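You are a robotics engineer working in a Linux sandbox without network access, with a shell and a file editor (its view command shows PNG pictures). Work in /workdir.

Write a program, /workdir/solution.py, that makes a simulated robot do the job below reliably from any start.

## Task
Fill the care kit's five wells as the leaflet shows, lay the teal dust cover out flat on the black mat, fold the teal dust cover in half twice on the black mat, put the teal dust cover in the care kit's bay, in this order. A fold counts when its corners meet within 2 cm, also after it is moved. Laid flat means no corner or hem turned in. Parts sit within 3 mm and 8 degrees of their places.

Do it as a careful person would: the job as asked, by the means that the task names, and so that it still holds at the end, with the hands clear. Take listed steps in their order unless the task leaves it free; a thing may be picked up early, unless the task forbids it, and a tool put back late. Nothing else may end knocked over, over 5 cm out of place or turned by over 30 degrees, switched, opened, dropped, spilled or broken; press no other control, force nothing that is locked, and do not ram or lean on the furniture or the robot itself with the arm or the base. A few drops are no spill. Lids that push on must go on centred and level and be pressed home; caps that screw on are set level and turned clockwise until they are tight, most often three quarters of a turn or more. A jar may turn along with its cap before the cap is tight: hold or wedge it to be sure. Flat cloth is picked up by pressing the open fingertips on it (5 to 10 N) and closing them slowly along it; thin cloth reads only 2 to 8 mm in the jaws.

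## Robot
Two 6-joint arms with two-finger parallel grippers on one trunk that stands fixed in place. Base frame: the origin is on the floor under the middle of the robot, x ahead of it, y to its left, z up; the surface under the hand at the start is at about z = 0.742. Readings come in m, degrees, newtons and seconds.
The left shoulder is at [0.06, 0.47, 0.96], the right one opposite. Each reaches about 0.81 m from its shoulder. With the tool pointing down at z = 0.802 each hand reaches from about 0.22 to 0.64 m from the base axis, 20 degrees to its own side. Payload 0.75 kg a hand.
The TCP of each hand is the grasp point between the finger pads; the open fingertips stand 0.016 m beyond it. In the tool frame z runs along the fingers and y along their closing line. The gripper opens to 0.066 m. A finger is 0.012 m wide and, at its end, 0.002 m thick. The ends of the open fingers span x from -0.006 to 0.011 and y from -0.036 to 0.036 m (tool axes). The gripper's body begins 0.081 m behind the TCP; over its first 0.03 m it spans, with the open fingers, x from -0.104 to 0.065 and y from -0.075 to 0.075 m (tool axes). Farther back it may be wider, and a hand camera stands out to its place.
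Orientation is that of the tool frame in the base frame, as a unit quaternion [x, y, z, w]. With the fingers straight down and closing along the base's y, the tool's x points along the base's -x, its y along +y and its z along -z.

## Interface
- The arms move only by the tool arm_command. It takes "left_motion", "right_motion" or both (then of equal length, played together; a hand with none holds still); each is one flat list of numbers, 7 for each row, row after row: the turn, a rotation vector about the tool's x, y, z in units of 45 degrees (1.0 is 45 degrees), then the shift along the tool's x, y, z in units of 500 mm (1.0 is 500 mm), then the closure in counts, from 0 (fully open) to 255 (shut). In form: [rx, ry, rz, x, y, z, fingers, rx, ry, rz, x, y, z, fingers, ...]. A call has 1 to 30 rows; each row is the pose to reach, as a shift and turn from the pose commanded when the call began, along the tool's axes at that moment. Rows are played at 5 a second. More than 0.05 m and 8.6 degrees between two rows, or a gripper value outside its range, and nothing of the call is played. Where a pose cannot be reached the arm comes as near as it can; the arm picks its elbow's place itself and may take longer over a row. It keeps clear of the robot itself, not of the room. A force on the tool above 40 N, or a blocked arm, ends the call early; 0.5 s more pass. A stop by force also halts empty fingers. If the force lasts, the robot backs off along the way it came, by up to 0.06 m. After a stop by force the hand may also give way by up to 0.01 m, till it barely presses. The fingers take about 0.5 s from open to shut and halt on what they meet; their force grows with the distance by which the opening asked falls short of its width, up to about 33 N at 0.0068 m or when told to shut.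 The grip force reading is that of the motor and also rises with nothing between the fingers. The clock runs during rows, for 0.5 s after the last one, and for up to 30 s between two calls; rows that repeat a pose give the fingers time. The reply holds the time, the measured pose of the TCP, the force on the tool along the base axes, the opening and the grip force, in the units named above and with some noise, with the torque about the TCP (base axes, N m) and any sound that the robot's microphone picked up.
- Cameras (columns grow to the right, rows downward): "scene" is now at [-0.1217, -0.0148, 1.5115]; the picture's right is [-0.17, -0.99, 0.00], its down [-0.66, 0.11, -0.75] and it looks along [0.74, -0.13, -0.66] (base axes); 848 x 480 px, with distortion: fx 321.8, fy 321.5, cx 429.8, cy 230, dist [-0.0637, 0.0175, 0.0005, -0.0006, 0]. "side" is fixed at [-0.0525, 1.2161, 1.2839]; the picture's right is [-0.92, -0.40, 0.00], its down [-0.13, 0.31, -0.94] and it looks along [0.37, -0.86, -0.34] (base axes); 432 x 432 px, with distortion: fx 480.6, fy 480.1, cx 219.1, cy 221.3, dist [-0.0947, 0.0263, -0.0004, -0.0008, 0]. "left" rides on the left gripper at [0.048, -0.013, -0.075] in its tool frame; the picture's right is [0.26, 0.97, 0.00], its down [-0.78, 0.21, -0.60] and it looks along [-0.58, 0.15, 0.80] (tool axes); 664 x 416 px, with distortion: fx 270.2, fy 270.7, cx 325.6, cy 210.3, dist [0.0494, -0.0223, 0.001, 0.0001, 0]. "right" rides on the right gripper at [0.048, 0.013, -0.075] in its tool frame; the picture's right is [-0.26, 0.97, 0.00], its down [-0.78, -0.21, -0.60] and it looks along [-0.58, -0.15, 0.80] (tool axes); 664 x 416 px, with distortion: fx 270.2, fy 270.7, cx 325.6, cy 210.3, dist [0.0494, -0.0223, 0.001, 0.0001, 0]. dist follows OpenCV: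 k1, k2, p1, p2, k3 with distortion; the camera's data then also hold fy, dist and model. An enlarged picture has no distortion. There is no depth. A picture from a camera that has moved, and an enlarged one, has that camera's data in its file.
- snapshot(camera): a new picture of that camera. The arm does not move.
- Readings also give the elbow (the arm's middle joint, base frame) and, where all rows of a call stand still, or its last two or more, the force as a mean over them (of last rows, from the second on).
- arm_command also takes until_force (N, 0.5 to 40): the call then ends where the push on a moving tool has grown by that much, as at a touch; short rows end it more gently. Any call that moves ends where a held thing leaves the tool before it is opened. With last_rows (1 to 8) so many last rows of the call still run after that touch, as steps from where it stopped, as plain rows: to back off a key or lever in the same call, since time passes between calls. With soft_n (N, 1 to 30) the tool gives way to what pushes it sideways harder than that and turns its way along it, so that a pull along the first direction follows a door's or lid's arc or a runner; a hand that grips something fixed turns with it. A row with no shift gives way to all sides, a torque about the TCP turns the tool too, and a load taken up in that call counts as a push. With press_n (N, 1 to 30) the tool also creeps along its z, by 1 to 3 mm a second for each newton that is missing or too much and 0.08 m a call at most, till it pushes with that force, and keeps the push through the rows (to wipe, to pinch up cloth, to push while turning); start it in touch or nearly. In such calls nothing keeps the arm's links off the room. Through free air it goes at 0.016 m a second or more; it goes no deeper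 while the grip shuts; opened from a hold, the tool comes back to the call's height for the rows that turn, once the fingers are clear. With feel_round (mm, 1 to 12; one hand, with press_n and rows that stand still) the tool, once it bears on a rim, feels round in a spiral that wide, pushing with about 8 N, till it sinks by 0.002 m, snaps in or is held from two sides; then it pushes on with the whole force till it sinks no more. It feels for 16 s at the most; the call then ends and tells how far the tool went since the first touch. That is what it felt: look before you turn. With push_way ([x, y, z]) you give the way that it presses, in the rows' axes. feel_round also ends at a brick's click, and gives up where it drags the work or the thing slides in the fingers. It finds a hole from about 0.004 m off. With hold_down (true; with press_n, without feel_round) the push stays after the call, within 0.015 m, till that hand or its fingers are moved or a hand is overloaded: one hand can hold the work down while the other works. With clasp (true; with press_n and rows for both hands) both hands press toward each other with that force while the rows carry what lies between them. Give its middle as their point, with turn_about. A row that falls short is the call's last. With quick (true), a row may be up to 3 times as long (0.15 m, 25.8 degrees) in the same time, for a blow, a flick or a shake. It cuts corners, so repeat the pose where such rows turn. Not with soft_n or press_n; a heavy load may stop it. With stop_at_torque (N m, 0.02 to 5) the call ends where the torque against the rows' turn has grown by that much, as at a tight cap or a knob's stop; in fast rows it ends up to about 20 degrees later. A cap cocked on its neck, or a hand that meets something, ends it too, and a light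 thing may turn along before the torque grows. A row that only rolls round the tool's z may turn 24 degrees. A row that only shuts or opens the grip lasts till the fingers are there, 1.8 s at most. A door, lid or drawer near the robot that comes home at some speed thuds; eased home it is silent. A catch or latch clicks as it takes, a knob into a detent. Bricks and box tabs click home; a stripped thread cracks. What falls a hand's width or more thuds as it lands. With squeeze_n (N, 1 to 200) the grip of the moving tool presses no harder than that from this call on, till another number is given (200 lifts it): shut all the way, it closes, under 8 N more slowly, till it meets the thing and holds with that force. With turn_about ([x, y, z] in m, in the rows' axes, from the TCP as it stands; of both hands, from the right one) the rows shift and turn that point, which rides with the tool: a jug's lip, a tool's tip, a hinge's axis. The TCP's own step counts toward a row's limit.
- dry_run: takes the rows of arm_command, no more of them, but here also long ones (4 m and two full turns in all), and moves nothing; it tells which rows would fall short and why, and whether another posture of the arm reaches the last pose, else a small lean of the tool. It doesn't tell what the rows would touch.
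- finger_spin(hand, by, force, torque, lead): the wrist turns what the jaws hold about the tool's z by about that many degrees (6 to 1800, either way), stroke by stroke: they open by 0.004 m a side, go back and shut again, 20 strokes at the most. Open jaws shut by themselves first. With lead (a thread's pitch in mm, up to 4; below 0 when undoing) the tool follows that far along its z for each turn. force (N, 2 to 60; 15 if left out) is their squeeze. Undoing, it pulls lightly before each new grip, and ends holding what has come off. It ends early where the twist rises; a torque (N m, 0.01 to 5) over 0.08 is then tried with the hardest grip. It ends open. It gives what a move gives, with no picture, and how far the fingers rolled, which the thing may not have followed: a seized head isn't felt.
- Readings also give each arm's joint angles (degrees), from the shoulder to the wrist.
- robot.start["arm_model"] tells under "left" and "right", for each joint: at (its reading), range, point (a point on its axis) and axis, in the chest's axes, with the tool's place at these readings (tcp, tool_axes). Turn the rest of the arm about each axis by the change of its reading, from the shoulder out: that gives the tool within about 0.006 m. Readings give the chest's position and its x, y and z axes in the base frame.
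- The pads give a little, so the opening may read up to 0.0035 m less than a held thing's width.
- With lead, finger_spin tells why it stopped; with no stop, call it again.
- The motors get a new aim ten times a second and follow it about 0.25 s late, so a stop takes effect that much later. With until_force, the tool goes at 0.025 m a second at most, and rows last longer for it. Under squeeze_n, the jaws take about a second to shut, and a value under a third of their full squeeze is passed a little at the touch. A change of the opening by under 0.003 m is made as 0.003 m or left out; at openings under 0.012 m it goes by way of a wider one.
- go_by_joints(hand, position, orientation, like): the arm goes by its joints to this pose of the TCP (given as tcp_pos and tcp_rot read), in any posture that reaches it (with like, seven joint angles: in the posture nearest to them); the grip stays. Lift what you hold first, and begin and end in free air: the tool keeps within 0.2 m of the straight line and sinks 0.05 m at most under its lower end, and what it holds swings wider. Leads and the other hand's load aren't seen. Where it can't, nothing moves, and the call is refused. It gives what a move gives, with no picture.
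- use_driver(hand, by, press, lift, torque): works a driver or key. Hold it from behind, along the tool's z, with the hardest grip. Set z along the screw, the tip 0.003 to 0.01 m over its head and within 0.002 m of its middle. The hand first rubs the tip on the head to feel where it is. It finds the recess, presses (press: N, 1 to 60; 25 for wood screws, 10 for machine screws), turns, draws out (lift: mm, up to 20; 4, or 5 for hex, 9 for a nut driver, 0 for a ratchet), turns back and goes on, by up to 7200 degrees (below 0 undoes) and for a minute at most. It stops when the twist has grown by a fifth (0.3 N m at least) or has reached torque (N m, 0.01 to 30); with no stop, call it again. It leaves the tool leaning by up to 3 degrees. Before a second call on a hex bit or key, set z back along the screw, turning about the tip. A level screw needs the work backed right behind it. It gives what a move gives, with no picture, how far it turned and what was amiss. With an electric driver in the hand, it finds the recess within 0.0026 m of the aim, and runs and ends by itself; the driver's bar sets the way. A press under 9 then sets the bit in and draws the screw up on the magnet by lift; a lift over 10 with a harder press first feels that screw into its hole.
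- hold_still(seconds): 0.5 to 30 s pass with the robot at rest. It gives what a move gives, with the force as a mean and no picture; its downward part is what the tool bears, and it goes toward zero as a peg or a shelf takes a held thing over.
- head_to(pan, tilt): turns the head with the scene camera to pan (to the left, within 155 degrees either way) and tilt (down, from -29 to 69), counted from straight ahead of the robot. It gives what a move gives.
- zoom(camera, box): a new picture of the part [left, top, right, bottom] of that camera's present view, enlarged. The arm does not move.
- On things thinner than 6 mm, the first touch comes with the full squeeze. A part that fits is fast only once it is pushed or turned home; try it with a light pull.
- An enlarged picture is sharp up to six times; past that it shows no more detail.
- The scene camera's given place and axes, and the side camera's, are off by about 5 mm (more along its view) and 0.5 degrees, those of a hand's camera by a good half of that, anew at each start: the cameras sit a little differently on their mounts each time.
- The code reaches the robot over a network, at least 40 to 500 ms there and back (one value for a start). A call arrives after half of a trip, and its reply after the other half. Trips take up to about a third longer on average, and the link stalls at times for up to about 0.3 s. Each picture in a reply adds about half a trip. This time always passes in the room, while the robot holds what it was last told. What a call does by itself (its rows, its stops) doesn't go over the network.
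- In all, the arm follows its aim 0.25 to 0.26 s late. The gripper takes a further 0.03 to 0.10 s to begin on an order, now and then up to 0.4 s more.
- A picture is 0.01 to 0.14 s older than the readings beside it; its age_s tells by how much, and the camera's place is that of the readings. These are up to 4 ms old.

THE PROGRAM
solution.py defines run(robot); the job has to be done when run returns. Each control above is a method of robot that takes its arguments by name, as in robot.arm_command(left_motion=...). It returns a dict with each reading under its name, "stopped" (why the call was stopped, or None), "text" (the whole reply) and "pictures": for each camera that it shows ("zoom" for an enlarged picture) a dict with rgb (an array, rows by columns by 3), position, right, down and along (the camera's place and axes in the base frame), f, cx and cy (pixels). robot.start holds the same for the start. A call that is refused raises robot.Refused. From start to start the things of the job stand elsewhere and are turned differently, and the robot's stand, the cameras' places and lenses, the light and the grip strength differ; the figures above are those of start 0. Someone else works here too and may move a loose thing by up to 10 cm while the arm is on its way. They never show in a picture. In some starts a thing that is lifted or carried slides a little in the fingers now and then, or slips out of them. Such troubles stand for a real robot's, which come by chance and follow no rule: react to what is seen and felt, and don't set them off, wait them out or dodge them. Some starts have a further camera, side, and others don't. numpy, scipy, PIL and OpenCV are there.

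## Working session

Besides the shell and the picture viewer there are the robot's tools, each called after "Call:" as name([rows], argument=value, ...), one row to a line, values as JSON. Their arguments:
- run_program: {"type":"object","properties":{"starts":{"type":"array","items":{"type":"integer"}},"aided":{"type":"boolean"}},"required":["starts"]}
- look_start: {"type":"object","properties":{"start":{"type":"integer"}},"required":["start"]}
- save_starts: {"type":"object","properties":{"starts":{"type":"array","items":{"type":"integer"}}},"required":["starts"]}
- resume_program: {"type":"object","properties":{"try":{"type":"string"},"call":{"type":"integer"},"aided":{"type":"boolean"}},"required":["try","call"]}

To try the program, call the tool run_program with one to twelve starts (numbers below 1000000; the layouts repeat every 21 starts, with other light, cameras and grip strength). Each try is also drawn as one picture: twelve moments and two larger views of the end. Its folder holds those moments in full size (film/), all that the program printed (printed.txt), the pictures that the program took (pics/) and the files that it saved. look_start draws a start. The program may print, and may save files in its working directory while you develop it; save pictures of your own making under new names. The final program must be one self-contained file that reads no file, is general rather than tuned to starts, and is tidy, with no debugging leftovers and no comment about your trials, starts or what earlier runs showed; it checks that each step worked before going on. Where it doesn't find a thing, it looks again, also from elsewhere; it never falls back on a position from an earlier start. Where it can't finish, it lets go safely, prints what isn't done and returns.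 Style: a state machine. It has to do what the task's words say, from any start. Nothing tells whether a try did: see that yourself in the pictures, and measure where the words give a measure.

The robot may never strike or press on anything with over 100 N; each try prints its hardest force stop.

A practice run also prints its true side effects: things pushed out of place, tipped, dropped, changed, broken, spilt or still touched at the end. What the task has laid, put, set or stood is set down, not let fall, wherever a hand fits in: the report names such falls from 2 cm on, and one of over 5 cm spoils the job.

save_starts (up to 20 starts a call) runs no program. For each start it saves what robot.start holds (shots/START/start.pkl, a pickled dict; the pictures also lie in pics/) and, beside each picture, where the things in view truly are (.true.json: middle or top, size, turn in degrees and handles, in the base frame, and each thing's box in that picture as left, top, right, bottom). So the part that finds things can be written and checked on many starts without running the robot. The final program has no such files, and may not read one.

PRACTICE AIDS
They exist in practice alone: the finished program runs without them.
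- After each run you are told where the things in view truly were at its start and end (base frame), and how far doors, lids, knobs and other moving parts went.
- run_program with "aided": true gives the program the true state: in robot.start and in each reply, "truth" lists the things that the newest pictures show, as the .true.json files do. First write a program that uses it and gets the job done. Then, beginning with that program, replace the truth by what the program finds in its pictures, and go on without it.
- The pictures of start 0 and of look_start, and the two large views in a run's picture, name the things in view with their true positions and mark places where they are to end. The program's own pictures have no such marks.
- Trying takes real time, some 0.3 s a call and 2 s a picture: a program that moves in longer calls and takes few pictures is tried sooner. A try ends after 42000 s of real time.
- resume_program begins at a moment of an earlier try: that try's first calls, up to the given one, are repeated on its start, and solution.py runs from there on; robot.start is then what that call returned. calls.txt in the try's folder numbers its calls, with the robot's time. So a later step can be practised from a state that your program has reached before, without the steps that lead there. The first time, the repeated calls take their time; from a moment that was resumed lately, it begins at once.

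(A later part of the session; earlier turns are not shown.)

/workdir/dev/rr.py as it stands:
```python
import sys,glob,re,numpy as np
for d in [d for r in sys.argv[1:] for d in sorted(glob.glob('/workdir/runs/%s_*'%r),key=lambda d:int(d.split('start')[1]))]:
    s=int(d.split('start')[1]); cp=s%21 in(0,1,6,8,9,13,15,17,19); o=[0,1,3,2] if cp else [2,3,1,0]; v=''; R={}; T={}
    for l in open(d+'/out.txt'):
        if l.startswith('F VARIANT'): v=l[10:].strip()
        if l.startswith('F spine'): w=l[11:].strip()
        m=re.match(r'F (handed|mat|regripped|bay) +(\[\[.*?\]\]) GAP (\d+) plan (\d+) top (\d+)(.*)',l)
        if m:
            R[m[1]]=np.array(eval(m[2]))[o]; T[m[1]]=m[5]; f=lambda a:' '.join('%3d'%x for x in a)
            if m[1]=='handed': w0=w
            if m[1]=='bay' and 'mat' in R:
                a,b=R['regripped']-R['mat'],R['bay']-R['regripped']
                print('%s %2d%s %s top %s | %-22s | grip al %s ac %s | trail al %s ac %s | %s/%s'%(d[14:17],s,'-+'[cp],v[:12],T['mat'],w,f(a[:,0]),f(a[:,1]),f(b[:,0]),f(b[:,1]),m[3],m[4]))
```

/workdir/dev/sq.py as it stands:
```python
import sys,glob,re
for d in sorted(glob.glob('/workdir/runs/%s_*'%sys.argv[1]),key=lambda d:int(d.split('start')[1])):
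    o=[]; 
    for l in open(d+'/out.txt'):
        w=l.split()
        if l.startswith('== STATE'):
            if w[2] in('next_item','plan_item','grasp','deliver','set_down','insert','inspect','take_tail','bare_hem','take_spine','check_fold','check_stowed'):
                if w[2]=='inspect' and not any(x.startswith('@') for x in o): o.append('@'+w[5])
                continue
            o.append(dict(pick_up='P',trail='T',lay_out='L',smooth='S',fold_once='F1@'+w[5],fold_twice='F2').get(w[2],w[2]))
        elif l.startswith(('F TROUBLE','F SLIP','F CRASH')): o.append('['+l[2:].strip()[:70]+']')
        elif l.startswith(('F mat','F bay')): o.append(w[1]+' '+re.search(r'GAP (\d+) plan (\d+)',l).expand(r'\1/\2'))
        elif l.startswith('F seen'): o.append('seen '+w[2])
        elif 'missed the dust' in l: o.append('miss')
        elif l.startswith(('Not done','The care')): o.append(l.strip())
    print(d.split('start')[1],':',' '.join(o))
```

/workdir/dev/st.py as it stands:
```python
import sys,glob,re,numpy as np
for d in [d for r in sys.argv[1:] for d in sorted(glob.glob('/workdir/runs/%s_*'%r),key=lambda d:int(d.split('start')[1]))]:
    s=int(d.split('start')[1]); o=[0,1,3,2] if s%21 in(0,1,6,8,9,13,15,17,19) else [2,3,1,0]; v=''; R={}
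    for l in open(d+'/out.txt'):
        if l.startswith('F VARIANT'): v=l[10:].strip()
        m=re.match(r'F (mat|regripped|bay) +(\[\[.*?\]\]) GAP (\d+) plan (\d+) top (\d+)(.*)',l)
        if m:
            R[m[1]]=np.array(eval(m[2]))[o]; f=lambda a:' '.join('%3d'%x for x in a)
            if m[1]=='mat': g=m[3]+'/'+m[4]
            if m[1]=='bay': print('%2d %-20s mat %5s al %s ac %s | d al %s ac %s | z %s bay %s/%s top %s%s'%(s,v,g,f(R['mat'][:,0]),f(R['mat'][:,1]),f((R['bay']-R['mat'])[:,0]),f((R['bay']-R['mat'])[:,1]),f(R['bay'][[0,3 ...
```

```bash
cd /workdir/dev; python3 sq.py 139 | cut -c1-250; python3 st.py 139; python3 rr.py 139; grep -h "within" ../runs/139_*/out.txt
```

```text
0 : @38 P T L L L S F1@229 F2 mat 8/5 seen 6 stow bay 9/9 seen 7
3 : @32 P T L L L L L S F1@313 F2 [TROUBLE fold_twice a pinch has missed a layer] leave_cloth
4 : @41 P T L L L L S F1@305 F2 mat 11/11 seen 7 stow bay 27/27 seen 30
6 : @31 P T L L L L S F1@272 F2 [TROUBLE fold_twice the hems of the first fold do not lie as they shoul] leave_cloth
8 : @37 P T L L L S F1@233 F2 mat 12/12 seen 12 stow bay 28/28 seen 25
9 : @40 P T L L S F1@199 F2 mat 13/12 seen 15 stow bay 18/18 seen 16
10 : @34 P T L L L S F1@256 F2 mat 22/22 seen 6 stow bay 18/18 seen 12
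11 : @34 P T L L L L L L P T L
13 : @37 P T L L L L S F1@268 F2 [SLIP fold_twice the load slipped out of the fingers] leave_cloth
15 : @40 P T L L miss L miss L P T L L
16 : @38 P T L L S F1@216 F2 mat 11/9 seen 12 stow bay 24/24 seen 24
17 : @33 P T L miss L P T L L S F1@326 F2 mat 19/17 seen 22 stow bay 25/22 seen 24
 0 1.2                  mat   8/5 al   1  -2  -2   2 ac  -1  -2   3   1 | d al   3   0  -1   0 ac  -1  -1   0   2 | z  10   4 bay 9/9 top 44 [-106, 63]
 4 (0.018, 15, -22)     mat 11/11 al   0  -2  -2   5 ac  -3   6  -5   1 | d al  18  -6  -6  -8 ac  -3  -7   5   6 | z   9   3 bay 27/27 top 41 [50, 89]
 8 1.45                 mat 12/12 al   3  -2  -3   2 ac  -3  -5   6   2 | d al  12  -4  -4  -4 ac  -7   3   1   2 | z   6   3 bay 28/28 top 32 [-61, 91]
 9 1.2                  mat 13/12 al   7  -4  -3   0 ac   2   3  -3  -2 | d al   4  -2  -1  -2 ac  -3   1   2   1 | z   8   3 bay 18/18 top 36 [-91, 81]
10 (0.015, 25, -15)     mat 22/22 al  -3  -7  -4  14 ac  -4  -3   1   5 | d al   2   3   2  -8 ac  -1  -3   2   4 | z  12   9 bay 18/18 top 36 [32, 93]
16 (0.015, 25, -15)     mat  11/9 al   3  -5  -3   5 ac  -2   0   2   0 | d al  14  -2  -3  -9 ac   0  -6   0   6 | z  12   3 bay 24/24 top 47 [31, 91]
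17 1.45                 mat 19/17 al  10  -7  -6   3 ac   2  -2   2  -2 | d al   6   1   0  -6 ac  -3   1   0   3 | z  15   3 bay 25/22 top 39 [-92, 74]
139  0+ 1.2 top 19 | w 4.6 tip [-13, 11, 9] | grip al   2   0   0  -1 ac  -2   0   0   1 | trail al   1   0  -1   1 ac   1  -1   0   1 | 9/9
139  4- (0.018, 15,  top 18 | w 9.7 tip [-9, 1, 7]   | grip al   4  -2  -2  -2 ac  -1  -2   2   2 | trail al  14  -4  -4  -6 ac  -2  -5   3   4 | 27/27
139  8+ 1.45 top 29 | w 9.9 tip [-12, 9, 7]  | grip al   2   0  -1  -1 ac   0   0   0   0 | trail al  10  -4  -3  -3 ac  -7   3   1   2 | 28/28
139  9+ 1.2 top 24 | w 2.9 tip [-12, 7, 6]  | grip al   3  -1  -1   0 ac  -1   0   1   0 | trail al   1  -1   0  -2 ac  -2   1   1   1 | 18/18
139 10- (0.015, 25,  top 23 | w 5.1 tip [-12, 2, 8]  | grip al   2   0  -1  -1 ac   1  -1   0   0 | trail al   0   3   3  -7 ac  -2  -2   2   4 | 18/18
139 16- (0.015, 25,  top 22 | w 9.5 tip [-11, -3, 6] | grip al   1   1  -1  -1 ac   0   1   0   0 | trail al  13  -3  -2  -8 ac   0  -7   0   6 | 24/24
139 17+ 1.45 top 20 | w 5.3 tip [-17, 10, 4] | grip al   2  -1  -1  -1 ac  -1   0   1   0 | trail al   4   2   1  -5 ac  -2   1  -1   3 | 25/22
   within True [-0.108  0.066]
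   within True [0.034 0.095]
   within False [0.038 0.096]
   within True [-0.091  0.084]
   within True [0.057 0.094]
   within True [-0.063  0.099]
   within True [-0.093  0.088]
```

```bash
cd /workdir; tail -n 40 runs/139_start13/out.txt | cut -c1-220; wc -l dev/p*.py
```

```text
   [stopped] 78 stopped in row 8 (right hand): the held thing left the tool; the commanded pose is now the measured one
   [stopped] 79 stopped in row 9 (right hand): the held thing left the tool; the commanded pose is now the measured one
== STATE lay_out 82 t 214 22:19:43
   stretch 0.422 0.4216 [ 9.1 -3.9  4.1] [ 9.8 15.2  8.7]
HUNG open 0.16 top 1.028 [[0.201, -0.091, 1.011], [0.242, -0.103, 0.739], [0.235, 0.33, 0.723], [0.206, 0.341, 1.007]] sides [0.275 0.433 0.286 0.432] diag [0.511 0.52 ] [0.001, 0.0013]
LAID [([-1.0, 2.0, -1.0], 1.0), ([-1.0, 8.0, 3.0], 1.3)]
== STATE inspect 89 t 229 22:20:37
SEE inspect 95 open 0.96 top 0.762 [[0.606, -0.092, 0.756], [0.304, -0.094, 0.746], [0.307, 0.345, 0.744], [0.605, 0.333, 0.762]] sides [0.302 0.439 0.299 0.425] diag [0.53  0.523] area 0.135
   flat? 1.023 [ 0.02  -0.019  0.016 -0.005] [ 0.002 -0.004 -0.004  0.002] [[-0.173, 0.223], [0.143, 0.218], [0.136, -0.213], [-0.175, -0.214]]
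== STATE smooth 95 t 240 22:20:45
== STATE inspect 103 t 262 22:21:21
SEE inspect 105 open 0.97 top 0.757 [[0.611, -0.092, 0.75], [0.304, -0.094, 0.745], [0.307, 0.344, 0.744], [0.613, 0.334, 0.757]] sides [0.307 0.438 0.306 0.426] diag [0.532 0.528] area 0.1352
   flat? 1.025 [ 0.019 -0.017  0.016 -0.005] [ 0.002 -0.005 -0.003  0.002] [[-0.173, 0.224], [0.145, 0.217], [0.137, -0.213], [-0.175, -0.214]]
== STATE fold_once 105 t 268 22:21:26
F flat z [2, 15, 3, 8] sides [306, 307, 438, 426]
   [stopped] 108 stopped in row 3 (right hand): the held thing left the tool; the commanded pose is now the measured one
   [stopped] 109 stopped in row 12 (left hand): the held thing left the tool; the commanded pose is now the measured one
F ridge    ridge-wise [219, 213, -218, -222] cross [-136, 126, -137, 131] z [3, 17, 5, 12] [2.1, 2.1]
F laid     ridge-wise [218, 218, -218, -219] cross [-141, -141, -142, -141] z [6, 1, 6, 5] [2.1, 2.1]
== STATE bare_hem 121 t 303 22:23:30
SEE strip 127 open 0.50 top 0.754 [[0.379, -0.147, 0.746], [0.377, -0.146, 0.748], [0.292, 0.282, 0.749], [0.292, 0.282, 0.743]] sides [0.003 0.436 0.006 0.438] diag [0.438 0.436] area 0.0686
   rect (array([0.4118, 0.0849]), array([-0.2082,  0.9781]), array([0.1743, 0.4389]))
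F strip    out [-14, -14, -11, -13] along [219, 219, -217, -218] z [7, 1, 6, 4] width 157 skew 0 [0.48  0.099]
F bared    out [-14, -14, -11, -13] along [219, 219, -217, -218] bare [0, 0]
F bared    out [-16, -14, -15, -13] along [215, 219, -213, -218] bare [7, 6]
F bared    out [-17, -14, -16, -13] along [215, 219, -212, -218] bare [8, 7]
== STATE fold_twice 136 t 326 22:24:22
SEE strip 138 open 0.50 top 0.757 [[0.379, -0.147, 0.746], [0.381, -0.14, 0.747], [0.295, 0.278, 0.75], [0.292, 0.282, 0.743]] sides [0.007 0.427 0.009 0.438] diag [0.433 0.431] area 0.0685
   rect (array([0.4106, 0.0842]), array([-0.2127,  0.9771]), array([0.1709, 0.4371]))
F strip    out [-17, -15, -15, -12] along [215, 220, -212, -218] z [8, 1, 5, 4] width 161 skew 0 [0.484 0.1  ]
F bared    out [-17, -15, -15, -12] along [215, 220, -212, -218] bare [8, 7]
   lead 3.0
F undrawn  out [-12, -7, -16, -11] along [201, 203, -203, -209]
F ridge2   ridge-wise [0, 5, 0, 5] cross [197, 199, -196, -201] z [9, 1, 5, 4] [5.7, 6.5]
F half2    ridge-wise [0, 5, 1, 5] cross [159, 161, -161, -166] z [9, 1, 5, 4] [5.7, 6.5]
F hanging2 ridge-wise [-5, -8, -12, -19] cross [8, -2, -10, 2] z [38, 32, 39, 33] [5.7, 6.0]
   [stopped] 156 stopped in row 15 (left hand): the held thing left the tool; the commanded pose is now the measured one
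F SLIP fold_twice the load slipped out of the fingers
== STATE leave_cloth 156 t 376 22:27:08
== END unfold 158 377.7
   168 dev/p1_base.py
   350 dev/p2_arm.py
   181 dev/p3_survey.py
   139 dev/p4_plan.py
   238 dev/p5_items.py
   211 dev/p6_cloth.py
   119 dev/p7_moves.py
   245 dev/p7_pinch.py
    75 dev/p7_stroke.py
   380 dev/p8a_items.py
   193 dev/p8b_spread.py
   383 dev/p8c_fold.py
    12 dev/pk.py
  2694 total
```

```bash
cd /workdir/dev; cat p8c_fold.py
```

```text
    # ------------------------------------------------------------ folding and stowing

    def see_folded(self, size, tag):
        """The cloth's outline, which has to be about a rectangle of this size."""
        self.park()
        cloth = self.see_cloth(tag)
        sides = cloth.rectangle()[2]
        if abs(sides - size).max() > 0.07 or not 0.75 < cloth.area / size.prod() < 1.45:
            raise Trouble("the dust cover has come out of its fold")
        return cloth

    def take_best(self, options):
        """Pinches in the best of these ways that keeps the hands apart; returns the pinches, or None after a miss."""
        choices = sorted(itertools.product(*options.values()), key=lambda plans: sum(plan.cost for plan in plans))
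        for plans in choices:
            if len(plans) == 1 or between_hands(plans[0].pose(), plans[1].pose(), plans[0].opening) > 0.02:
                pinches = dict(zip(options, plans))
                return pinches if self.take(pinches, 3) else None
        raise Trouble("the hands cannot pinch the dust cover where it lies")

    def drape(self, pinches, goal, facing, hang):
        """Lifts the ridge between two pinches till both halves hang, and draws them over the table's edge onto the mat.

        The ridge ends at the goal, facing this way.
        """
        rig, toward = self.rig, way(facing)
        start = (rig["left"].tip + rig["right"].tip)[:2] / 2
        turn = wrap(facing + 90 - heading(pinches["left"].point - pinches["right"].point))
        first, edge = turn - facing, goal - toward * (goal[0] - BEFORE_TABLE) / toward[0]
        carry(rig, held_path(rig, pinches, [(start, 0.1, 0)]), 0.1)
        hook("ridge", self, "half", pinches)
        carry(rig, held_path(rig, pinches, [(start + share * (edge - start), hang + 0.05, share * first)
                                            for share in np.linspace(0, 1, 9)]), 0.11)
        rig.wait(0.6)
        hook("pairs", self, "hanging")
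        carry(rig, held_path(rig, pinches, [(edge + share * (goal - edge), rise * hang, np.interp(share, [0.2, 0.7], [first, turn]))
                                            for share, rise in DRAPE]), 0.09)
        hook("pairs", self, "laid")

    def leave_fold(self, aways, opening):
        """Lets go of the fold, and moves the hands apart."""
        rig = self.rig
        apart = unit(rig["left"].tip - rig["right"].tip)[:2]
        let_go(rig, dict.fromkeys(HANDS, aways), opening)
        rig.move({name: [leaned(rig[name], rig[name].tip + at(0.03 * SIDE[name] * apart, 0.02), rig[name].pose[1])] for name in HANDS})

    def fold_once(self):
        """Both hands pinch up the line midway between the long hems, and lay the halves down with their hems toward the robot."""
        rig, cloth = self.rig, self.cloth
        self.ironed = 0
        side, box, corners, options = SIDE[self.far], cloth.box(), cloth.corners(), {}
        across, along = unit(box[1] - box[0]), unit(box[0] - box[3])
        for name, ends in zip(HANDS, (corners[:2], corners[:1:-1])):
            out = SIDE[name] * along
            hems = [cloth.edge(end - 0.06 * out, sign * across) for end, sign in zip(ends, (-1, 1))]
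            middle = cloth.edge(np.mean(hems, 0) + 0.06 * out - STAGGER * across, out)
            plans = pinch_options(rig[name], middle - INSET * out, heading(across), 0.052, (1, 1), 0, self.blocks)
            options[name] = list(itertools.islice(plans, 3))
        hook("flat", self)
        pinches = self.take_best(options)
        if pinches is None:
            return "inspect"
        hook("ridge", self, "ridge", pinches)
        self.foldings += 1
        self.drape(pinches, CREASE_AT * [1, side], side * STRIP_TURN, 0.135)
        self.tail = CREASE_AT * [1, side] - 0.15 * way(side * STRIP_TURN)
        self.leave_fold(way(side * STRIP_TURN), 0.04)
        return "bare_hem"

    def see_strip(self):
        """The middles of the strip's closed edge and of its hems, and the way from the former to the latter."""
        cloth = self.see_folded(STRIP, "strip")
        middle, along, sides = cloth.rectangle()
        along = along * np.sign(along[1])
        out, points = normal_of(along), []
        for sign in (-1, 1):
            ends = [cloth.edge(middle + 0.04 * sign * out + end * sides[1] / 2 * along, end * along) for end in (-1, 1)]
            points.append(cloth.edge(np.mean(ends, 0) + 0.03 * sign * out, sign * out))
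        hook("strip", self, along, out, points)
        return *points, out

    def see_bare(self, hem, out, aside):
        """How much of the lower hem lies bare, so far to the left and to the right of its middle."""
        spots = {name: hem - SIDE[name] * aside * normal_of(out) for name in HANDS}
        camera = self.rig.enlarge(at([spot + a * normal_of(out) + b * out for spot in spots.values()
                                      for a in (-0.04, 0.04) for b in (-0.05, 0.04)], MAT_Z))
        bare = {name: hem_band(camera, spot, out)[1] for name, spot in spots.items()}
        hook("bared", self, camera, bare)
        return bare

    def bare_hem(self):
        """Both hands slide the strip's upper layer toward the closed edge, till a narrow band of the lower one lies bare."""
        rig, (crease, hem, out) = self.rig, self.see_strip()
        bare, draws = self.see_bare(hem, out, 0.06), {}
        for name in HANDS:
            spot = crease + DRAW_INSET * out - SIDE[name] * DRAW_APART * normal_of(out)
            draws[name] = next(pinch_options(rig[name], spot, heading(out) + 90, DRAW_OPENING, (2, 2), 0, self.blocks), None)
        if min(bare.values()) < BARING - 0.0015 and None not in draws.values():
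            travel(rig, {name: plan.pose(0.03) for name, plan in draws.items()}, self.blocks, DRAW_OPENING)
            touch_down(rig, draws)
            for _ in range(4):
                short = {name: BARING - width + 0.001 * (not width) for name, width in bare.items() if width < BARING - 0.001}
                if short:
                    draw_back(rig, draws, {name: -(lack + 0.0005) * out for name, lack in short.items()})
                    bare = self.see_bare(hem, out, 0.06)
            rig.move({name: [lifted(rig[name], rig[name].pose, MAT_Z + 0.06)] for name in HANDS}, 0.06)
        return "fold_twice"

    def set_on_band(self, name, plan, out):
        """Presses the fingertips down on the bare band, and sets them anew till they are just outside the upper hem."""
        rig = self.rig
        for _ in range(5):
            touch_down(rig, {name: plan}, HEM_PRESS)
            short = HEM_LEAD - finger_lead(rig.look(name), plan, out).mean()
            hook("note", "lead", round((HEM_LEAD - short) * 1e3, 1))
            if abs(short) < 0.0013:
                return
            rig.move({name: [plan.pose(0.022)]}, 0.06)
            plan.point = plan.point + np.clip(0.8 * short, -0.006, 0.006) * out
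        touch_down(rig, {name: plan}, HEM_PRESS)

    def fold_twice(self):
        """One hand pinches both hems at their middle, from the bare band; the other the closed edge opposite. Then they drape it."""
        rig, far, near, (crease, hem, out) = self.rig, self.far, OTHER[self.far], self.see_strip()
        hook("ends", self, hem, out)
        bare = min(self.see_bare(hem, out, HEM_OPENING / 2).values())
        if not 0.004 < bare < 0.015:
            raise Trouble("the hems of the first fold do not lie as they should")
        hems = Pinch(hem - (bare + HEM_INSET) * out, heading(-out), HEM_TILT, HEM_OPENING, (1, 1))
        pinches = {near: hems, far: Pinch(crease + CREASE_INSET * out, heading(-out), 0, HEM_OPENING, (2, 2))}
        travel(rig, {near: hems.pose(0.025)}, self.blocks, HEM_OPENING)
        hems.point = hem_band(rig.look(near), hem, out)[0] - (bare + HEM_INSET) * out
        self.set_on_band(near, hems, out)
        travel(rig, {far: pinches[far].pose(0.035)}, self.blocks, HEM_OPENING)
        touch_down(rig, {far: pinches[far]}, HEM_PRESS)
        gather(rig, pinches, HEM_PRESS)
        hook("undrawn", self)
        lift_pinch(rig, pinches)
        hook("ridge", self, "ridge2", pinches)
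        if rig[near].opening < FOUR_LAYERS or not holds(rig[far]):
            raise Trouble("a pinch has missed a layer")
        toward = way(self.spine_way())
        self.drape(pinches, PACKET_FROM + [abs(toward) @ [PACKET[1], PACKET[0] / 2], 0.04 * toward[1]], self.spine_way(), 0.19)
        self.tail = rig[near].tip[:2] - 0.19 * toward
        return "take_spine"

    def spine_way(self):
        """The way that the packet's spine is to face: toward the case, as far as the mat leaves room behind it."""
        return np.interp(self.mat.centre[1], [-0.18, -0.08, 0.07], [-5, -15, -37])

    def plan_handover(self):
        """The left hand's pose, leaning out of the way, and the right hand's pinch beside it at the middle of the spine."""
        left, right = self.rig["left"], self.rig["right"]
        along = unit(left.tip - right.tip)[:2]
        point = (left.tip + right.tip)[:2] / 2 - 0.009 * normal_of(along)
        plans = list(pinch_options(right, point, heading(along) + 90, SPINE_OPENING, (0, 4), 0.85, self.blocks))
        for lean, plan in itertools.product(range(0, 50, 5), plans):
            pose = leaned(left, left.tip + 0.01 * UP, rot(at(normal_of(along), 0.0) * math.radians(lean)) @ left.pose[1], 0.585)
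            if min(between_hands(pose, plan.pose(rise), 0.01) for rise in (0.0, 0.04)) > 0.014:
                try:
                    self.rig.trace({"right": self.trail_path(plan)}, 0.2, 60, {"right": right.posture(*plan.pose())})
                    hook("note", "handover", lean, plan.azimuth, plan.tilt)
                    return pose, plan
                except Trouble:
                    continue
        raise Trouble("the right hand cannot take the packet over")

    def grip_spine(self, plan, force=0.0):
        """Lowers the right hand's jaws astride the raised spine and shuts them; False unless they hold all its layers."""
        rig = self.rig
        rig.move({"right": [plan.pose(0.04)]}, 0.06, opening=plan.opening)
        if force:
            touch_down(rig, {"right": plan}, force)
            gather(rig, {"right": plan}, force)
        else:
            rig.move({"right": [plan.pose(0.002)]}, 0.04)
        for opening in np.linspace(plan.opening, 0.0, 3)[1:] if not force else ():
            rig.follow({"right": [rig["right"].q] + [rig["right"].nearest(*plan.pose(0.002, width), rig["right"].q)
                                                     for width in np.linspace(rig["right"].opening, opening, 5)[1:]]}, opening)
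        rig.jaws(["right"], 0.0)
        hook("spine", self, "shut")
        return rig["right"].opening > FOUR_LAYERS

    def take_spine(self):
        """While the left hand keeps the spine up, the right one pinches its middle, so that it stands there; then both let go."""
        rig = self.rig
        hook("stack", self, "draped")
        pose, self.spine = self.plan_handover()
        let_go(rig, {"right": np.zeros(2)}, 0.024)
        carry(rig, {"left": [pose]}, 0.04)
        self.hover_over_spine()
        self.grip_spine(self.spine)
        draw_out(rig, ["left"], 0.02)
        self.park(["left"])
        hook("stack", self, "handed")
        rig.jaws(["right"], 0.024, 5)
        rig.move({"right": [self.spine.pose(0.045)]}, 0.04)
        return "check_fold"

    def hover_over_spine(self):
        """Turns the right hand as its pinch on the spine needs it, well away from the left hand, and then brings it there."""
        rig, (pos, axes) = self.rig, self.spine.pose(0.04)
        aside = pos + at(0.07 * unit(pos - rig["left"].tip)[:2], 0.02), axes
        travel(rig, {"right": aside}, self.blocks, self.spine.opening, 0.83)
        rig.move({"right": [(pos, axes)]}, 0.08)

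    def see_corners(self, cloth, outs, z, view=None):
        """How far apart the packet's loose corners lie, from an enlargement of them."""
        self.tail = cloth.points[np.argmax(cloth.points @ outs.sum(0))]
        camera = self.rig.enlarge(at([self.tail + [a, b] @ outs for a in (-0.09, 0.03) for b in (-0.09, 0.03)], z), 0, view)
        spread = corner_spread(camera, outs, z)
        hook("close", self, view, camera, spread)
        return spread

    def check_fold(self):
        """Checks that the packet's corners meet; if they do not, it is to be opened and folded anew."""
        toward = way(self.spine_way())
        cloth = self.see_folded(PACKET, "packet")
        hook("stack", self, "mat")
        self.folded = self.see_corners(cloth, np.array([-toward, -SIDE[self.far] * normal_of(toward)]), PACKET_Z) < CORNERS_MEET - UNSEEN
        return "stow" if self.folded or self.foldings >= MOST_FOLDINGS else "unfold"

    def trail_path(self, plan):
        """Poses that lead the packet by this pinch on its spine low over the rim and squarely into the bay."""
        aside, start, shares, paths = SIDE[self.far] * OFF_MIDDLE[self.far], plan.shut(), np.linspace(0, 1, 25)[:, None], []
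        crab = math.degrees(math.atan2(aside, PACKET[1] / 2))
        end, out = self.kit.bay + SPINE_IN_BAY + [aside, -OVERSHOOT], way(self.spine_way() + crab)
        for swerve in np.arange(-0.1, 0.25, 0.01):
            knots = start, start + 0.09 * out, end + [swerve, 0.5 * (start[1] - end[1])], end
            spots = sum(math.comb(3, k) * shares ** k * (1 - shares) ** (3 - k) * knot for k, knot in enumerate(knots))
            tail, turns = start - TRAIL * out, []
            for spot in spots:
                tail = spot - TRAIL * unit(spot - tail)
                turns.append(wrap(heading(spot - tail) - heading(out)))
            crowding = max(0.0, 0.11 - least_gap(self.leaflet, at(spots, MAT_Z)))
            paths.append((abs(wrap(self.spine_way() + turns[-1] + 95)) + 3000 * crowding, swerve, spots, turns))
        *_, spots, turns = min(paths)
        hook("note", "swerve", *_)
        turns = np.array(turns) * wrap(-90 - self.spine_way()) / turns[-1]
        turns += TURN_LAG[self.far] * np.interp(shares[:, 0], [0, 0.15, 0.75, 1], [0, 1, 1, 0])
        heights = np.minimum(np.interp(spots[:, 1] - self.kit.bay[1], *INTO_BAY), 0.02 + 0.8 * length(spots - start))
        steps = list(zip(spots, heights, turns, shares[:, 0])) + [(end + [0, OVERSHOOT], height, turns[-1], 1) for height in (0.038, 0.016)]
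        return [leaned(self.rig["right"], at(spot, MAT_Z + height),
                       rot([math.radians(BAY_LEAN) * max(0.0, 2 * share - 1), 0, 0])
                       @ attitude(plan.azimuth + turn, plan.tilt * max(0.0, 1 - 2 * share)), 0.58)
                for spot, height, turn, share in steps]

    def stow(self):
        """The right hand takes the packet by its spine and trails it into the bay, so that the corners stay stacked."""
        rig, plan, toward = self.rig, self.spine, way(self.spine_way())
        self.see_kit()
        plan.point = plan.point - 0.002 * toward + OFF_MIDDLE[self.far] * SIDE[self.far] * normal_of(toward)
        plan.still *= SPINE_STILL[self.far] / abs(plan.still)
        travel(rig, {"right": plan.pose(0.045)}, self.blocks, plan.opening)
        for opening in (0.056, 0.06, 0.064):
            plan.opening = opening
            if self.grip_spine(plan, SPINE_PRESS):
                break
            rig.jaws(["right"], 0.024, 5)
        else:
            raise Trouble("the fingers do not get hold of the whole packet")
        hook("stack", self, "regripped")
        carry(rig, {"right": self.trail_path(plan)}, 0.08)
        hook("stack", self, "laid")
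        let_go(rig, {"right": np.array([0.0, 1.0])}, 0.02)
        return "check_stowed"

    def check_stowed(self):
        """Checks that the packet lies within the bay and, from straight above them, that its corners still meet."""
        rig, outs, axes = self.rig, np.array([[0.0, 1.0], [-SIDE[self.far], 0.0]]), attitude(-90)
        self.park()
        hook("bay", self)
        hook("stack", self, "bay")
        cloth = find_cloth(self.see_kit(), RIM_Z)
        within = cloth is not None and (abs((cloth.points - self.kit.bay) @ self.kit.axes.T) < BAY_HALF + 0.012).all()
        eye = at(self.kit.bay + [-0.02, 0.125] + 0.105 * outs[1], MAT_Z + 0.2)
        travel(rig, {"right": leaned(rig["right"], eye + axes @ (TIP - CAMERA_PLACE), axes, 0.585)}, self.blocks, 0.0)
        view = rig.look("right")
        cloth = find_cloth(view, BAY_Z)
        if cloth is None:
            raise Trouble("the dust cover is not in the bay")
        margin = np.interp(self.foldings, [1, MOST_FOLDINGS], [UNSEEN, 0.0])
        self.folded = self.see_corners(cloth, outs, BAY_Z, view) < CORNERS_MEET - margin
        hook("note", "within", within, (self.tail - self.kit.bay).round(3))
        self.stowed = within and (self.folded or self.foldings >= MOST_FOLDINGS)
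        return "next_item" if self.stowed else "unfold"

    def unfold(self):
        """Pinches the top layer of the folded cloth near its loose corners, so that it falls open when lifted."""
        self.park()
        cloth, options, self.folded = self.see_cloth("unfold"), [], False
        blocks = [block for block in self.blocks if block.aside(cloth.centre) > 0]
        for corner, name, jaw_way in itertools.product(cloth.corners(), HANDS, range(0, 180, 30)):
            spot = corner + 0.06 * unit(cloth.centre - corner)
            for plan in itertools.islice(pinch_options(self.rig[name], spot, jaw_way, 0.05, (3, 3), 0, blocks), 1):
                missed = sum(length(point - spot) < 0.03 for point in self.missed)
                options.append((0.3 * plan.cost + missed + (0 if self.tail is None else 20 * length(spot - self.tail)), name, plan))
        if not options:
            raise Trouble("no hand can pinch the dust cover where it lies")
        _, name, plan = min(options, key=lambda option: option[0])
        if not self.take({name: plan}, 2):
            raise Trouble("the fingers missed the dust cover")
        self.holder = name
        carry(self.rig, {name: [upright(self.rig[name], at(plan.point, 1.05), plan.azimuth)]}, 0.15)
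        return "trail"

    # ------------------------------------------------------------ recovering and ending

    def leave_cloth(self):
        """After a fold that has gone wrong: lets go of the cloth if it lies on the table, to open it again."""
        if any(holds(arm) and arm.tip[2] > MAT_Z + 0.05 for arm in self.rig.arms.values()):
            return "recover_cloth"
        self.put_down(HANDS)
        return "unfold"

    def recover_cloth(self):
        """After a slip: trails what one hand still holds, or else looks afresh."""
        held = [name for name in HANDS if holds(self.rig[name])]
        if not held:
            self.put_down(HANDS)
            return "inspect"
        self.holder = held[0] if len(held) == 1 else self.far
        let_go(self.rig, {OTHER[self.holder]: np.zeros(2)})
        self.park([OTHER[self.holder]])
        return "trail"

    def return_cloth(self):
        """Where the cloth cannot be trailed: sets it down on the mat."""
        if not holds(self.rig[self.holder]):
            return "recover_cloth"
        self.heap(self.rig[self.holder].tip[:2])
        return "inspect"

    def free_hands(self):
        """The last resort: lowers whatever a hand holds straight down till it is borne, lets go and withdraws."""
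        rig = self.rig
        for name in HANDS:
            if holds(rig[name]):
                rig.plumb(name, MAT_Z + 0.01 - rig[name].tip[2] if self.load is None else TABLE_Z - self.load.place.foot[2])
                rig.jaws([name], min(rig[name].opening + 0.02, FULL_OPENING), 5, squeeze_n=200)
            rig.plumb(name, 0.98 - rig[name].tip[2])
        self.load = None
        for name in HANDS:
            rig.jump(name, rig[name].posture(*self.rest_pose(name)))
        return "next_item"

    def give_up(self):
        self.free_hands()
        return "report"

    def report(self):
        """Prints what is not done."""
        undone = [f"the {item.name} is not in its well" for k, item in enumerate(ITEMS) if k not in self.packed]
        undone += ["the dust cover has not been laid out flat"] * (not self.flat)
        undone += ["the dust cover is not folded twice with its corners together"] * (not self.folded)
        undone += ["the dust cover is not in the bay"] * (not self.stowed)
        print("Not done: " + "; ".join(undone) + "." if undone else "The care kit is packed.")
        return "end"


# The state that follows when one of these fails.
FALLBACKS = {
    **dict.fromkeys(("survey", "calibrate"), "survey"),
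    **dict.fromkeys(("next_item", "search", "plan_item", "grasp", "deliver", "set_down", "insert"), "recover_item"),
    **dict.fromkeys(("inspect", "take_tail", "lay_out", "smooth"), "recover_cloth"),
    "trail": "return_cloth",
    **dict.fromkeys(("pick_up", "fold_once", "bare_hem", "fold_twice", "take_spine", "check_fold", "stow", "check_stowed",
                     "unfold"), "leave_cloth"),
    **dict.fromkeys(("recover_item", "recover_cloth", "return_cloth", "leave_cloth"), "free_hands"),
    **dict.fromkeys(("free_hands", "give_up"), "report"),
}
MOST_FAILURES = 12  # of any one state


def run(robot):
    job, state, failures = Job(robot), "survey", collections.Counter()
    while state != "end":
        try:
            state = getattr(job, state)()
        except (Trouble, robot.Refused, ValueError, IndexError) as trouble:  # the last two: a picture showed too little to fit
            print(f"{state}: {trouble}")
            failures[state] += 1
            state = FALLBACKS[state] if failures[state] < MOST_FAILURES else "give_up"
```

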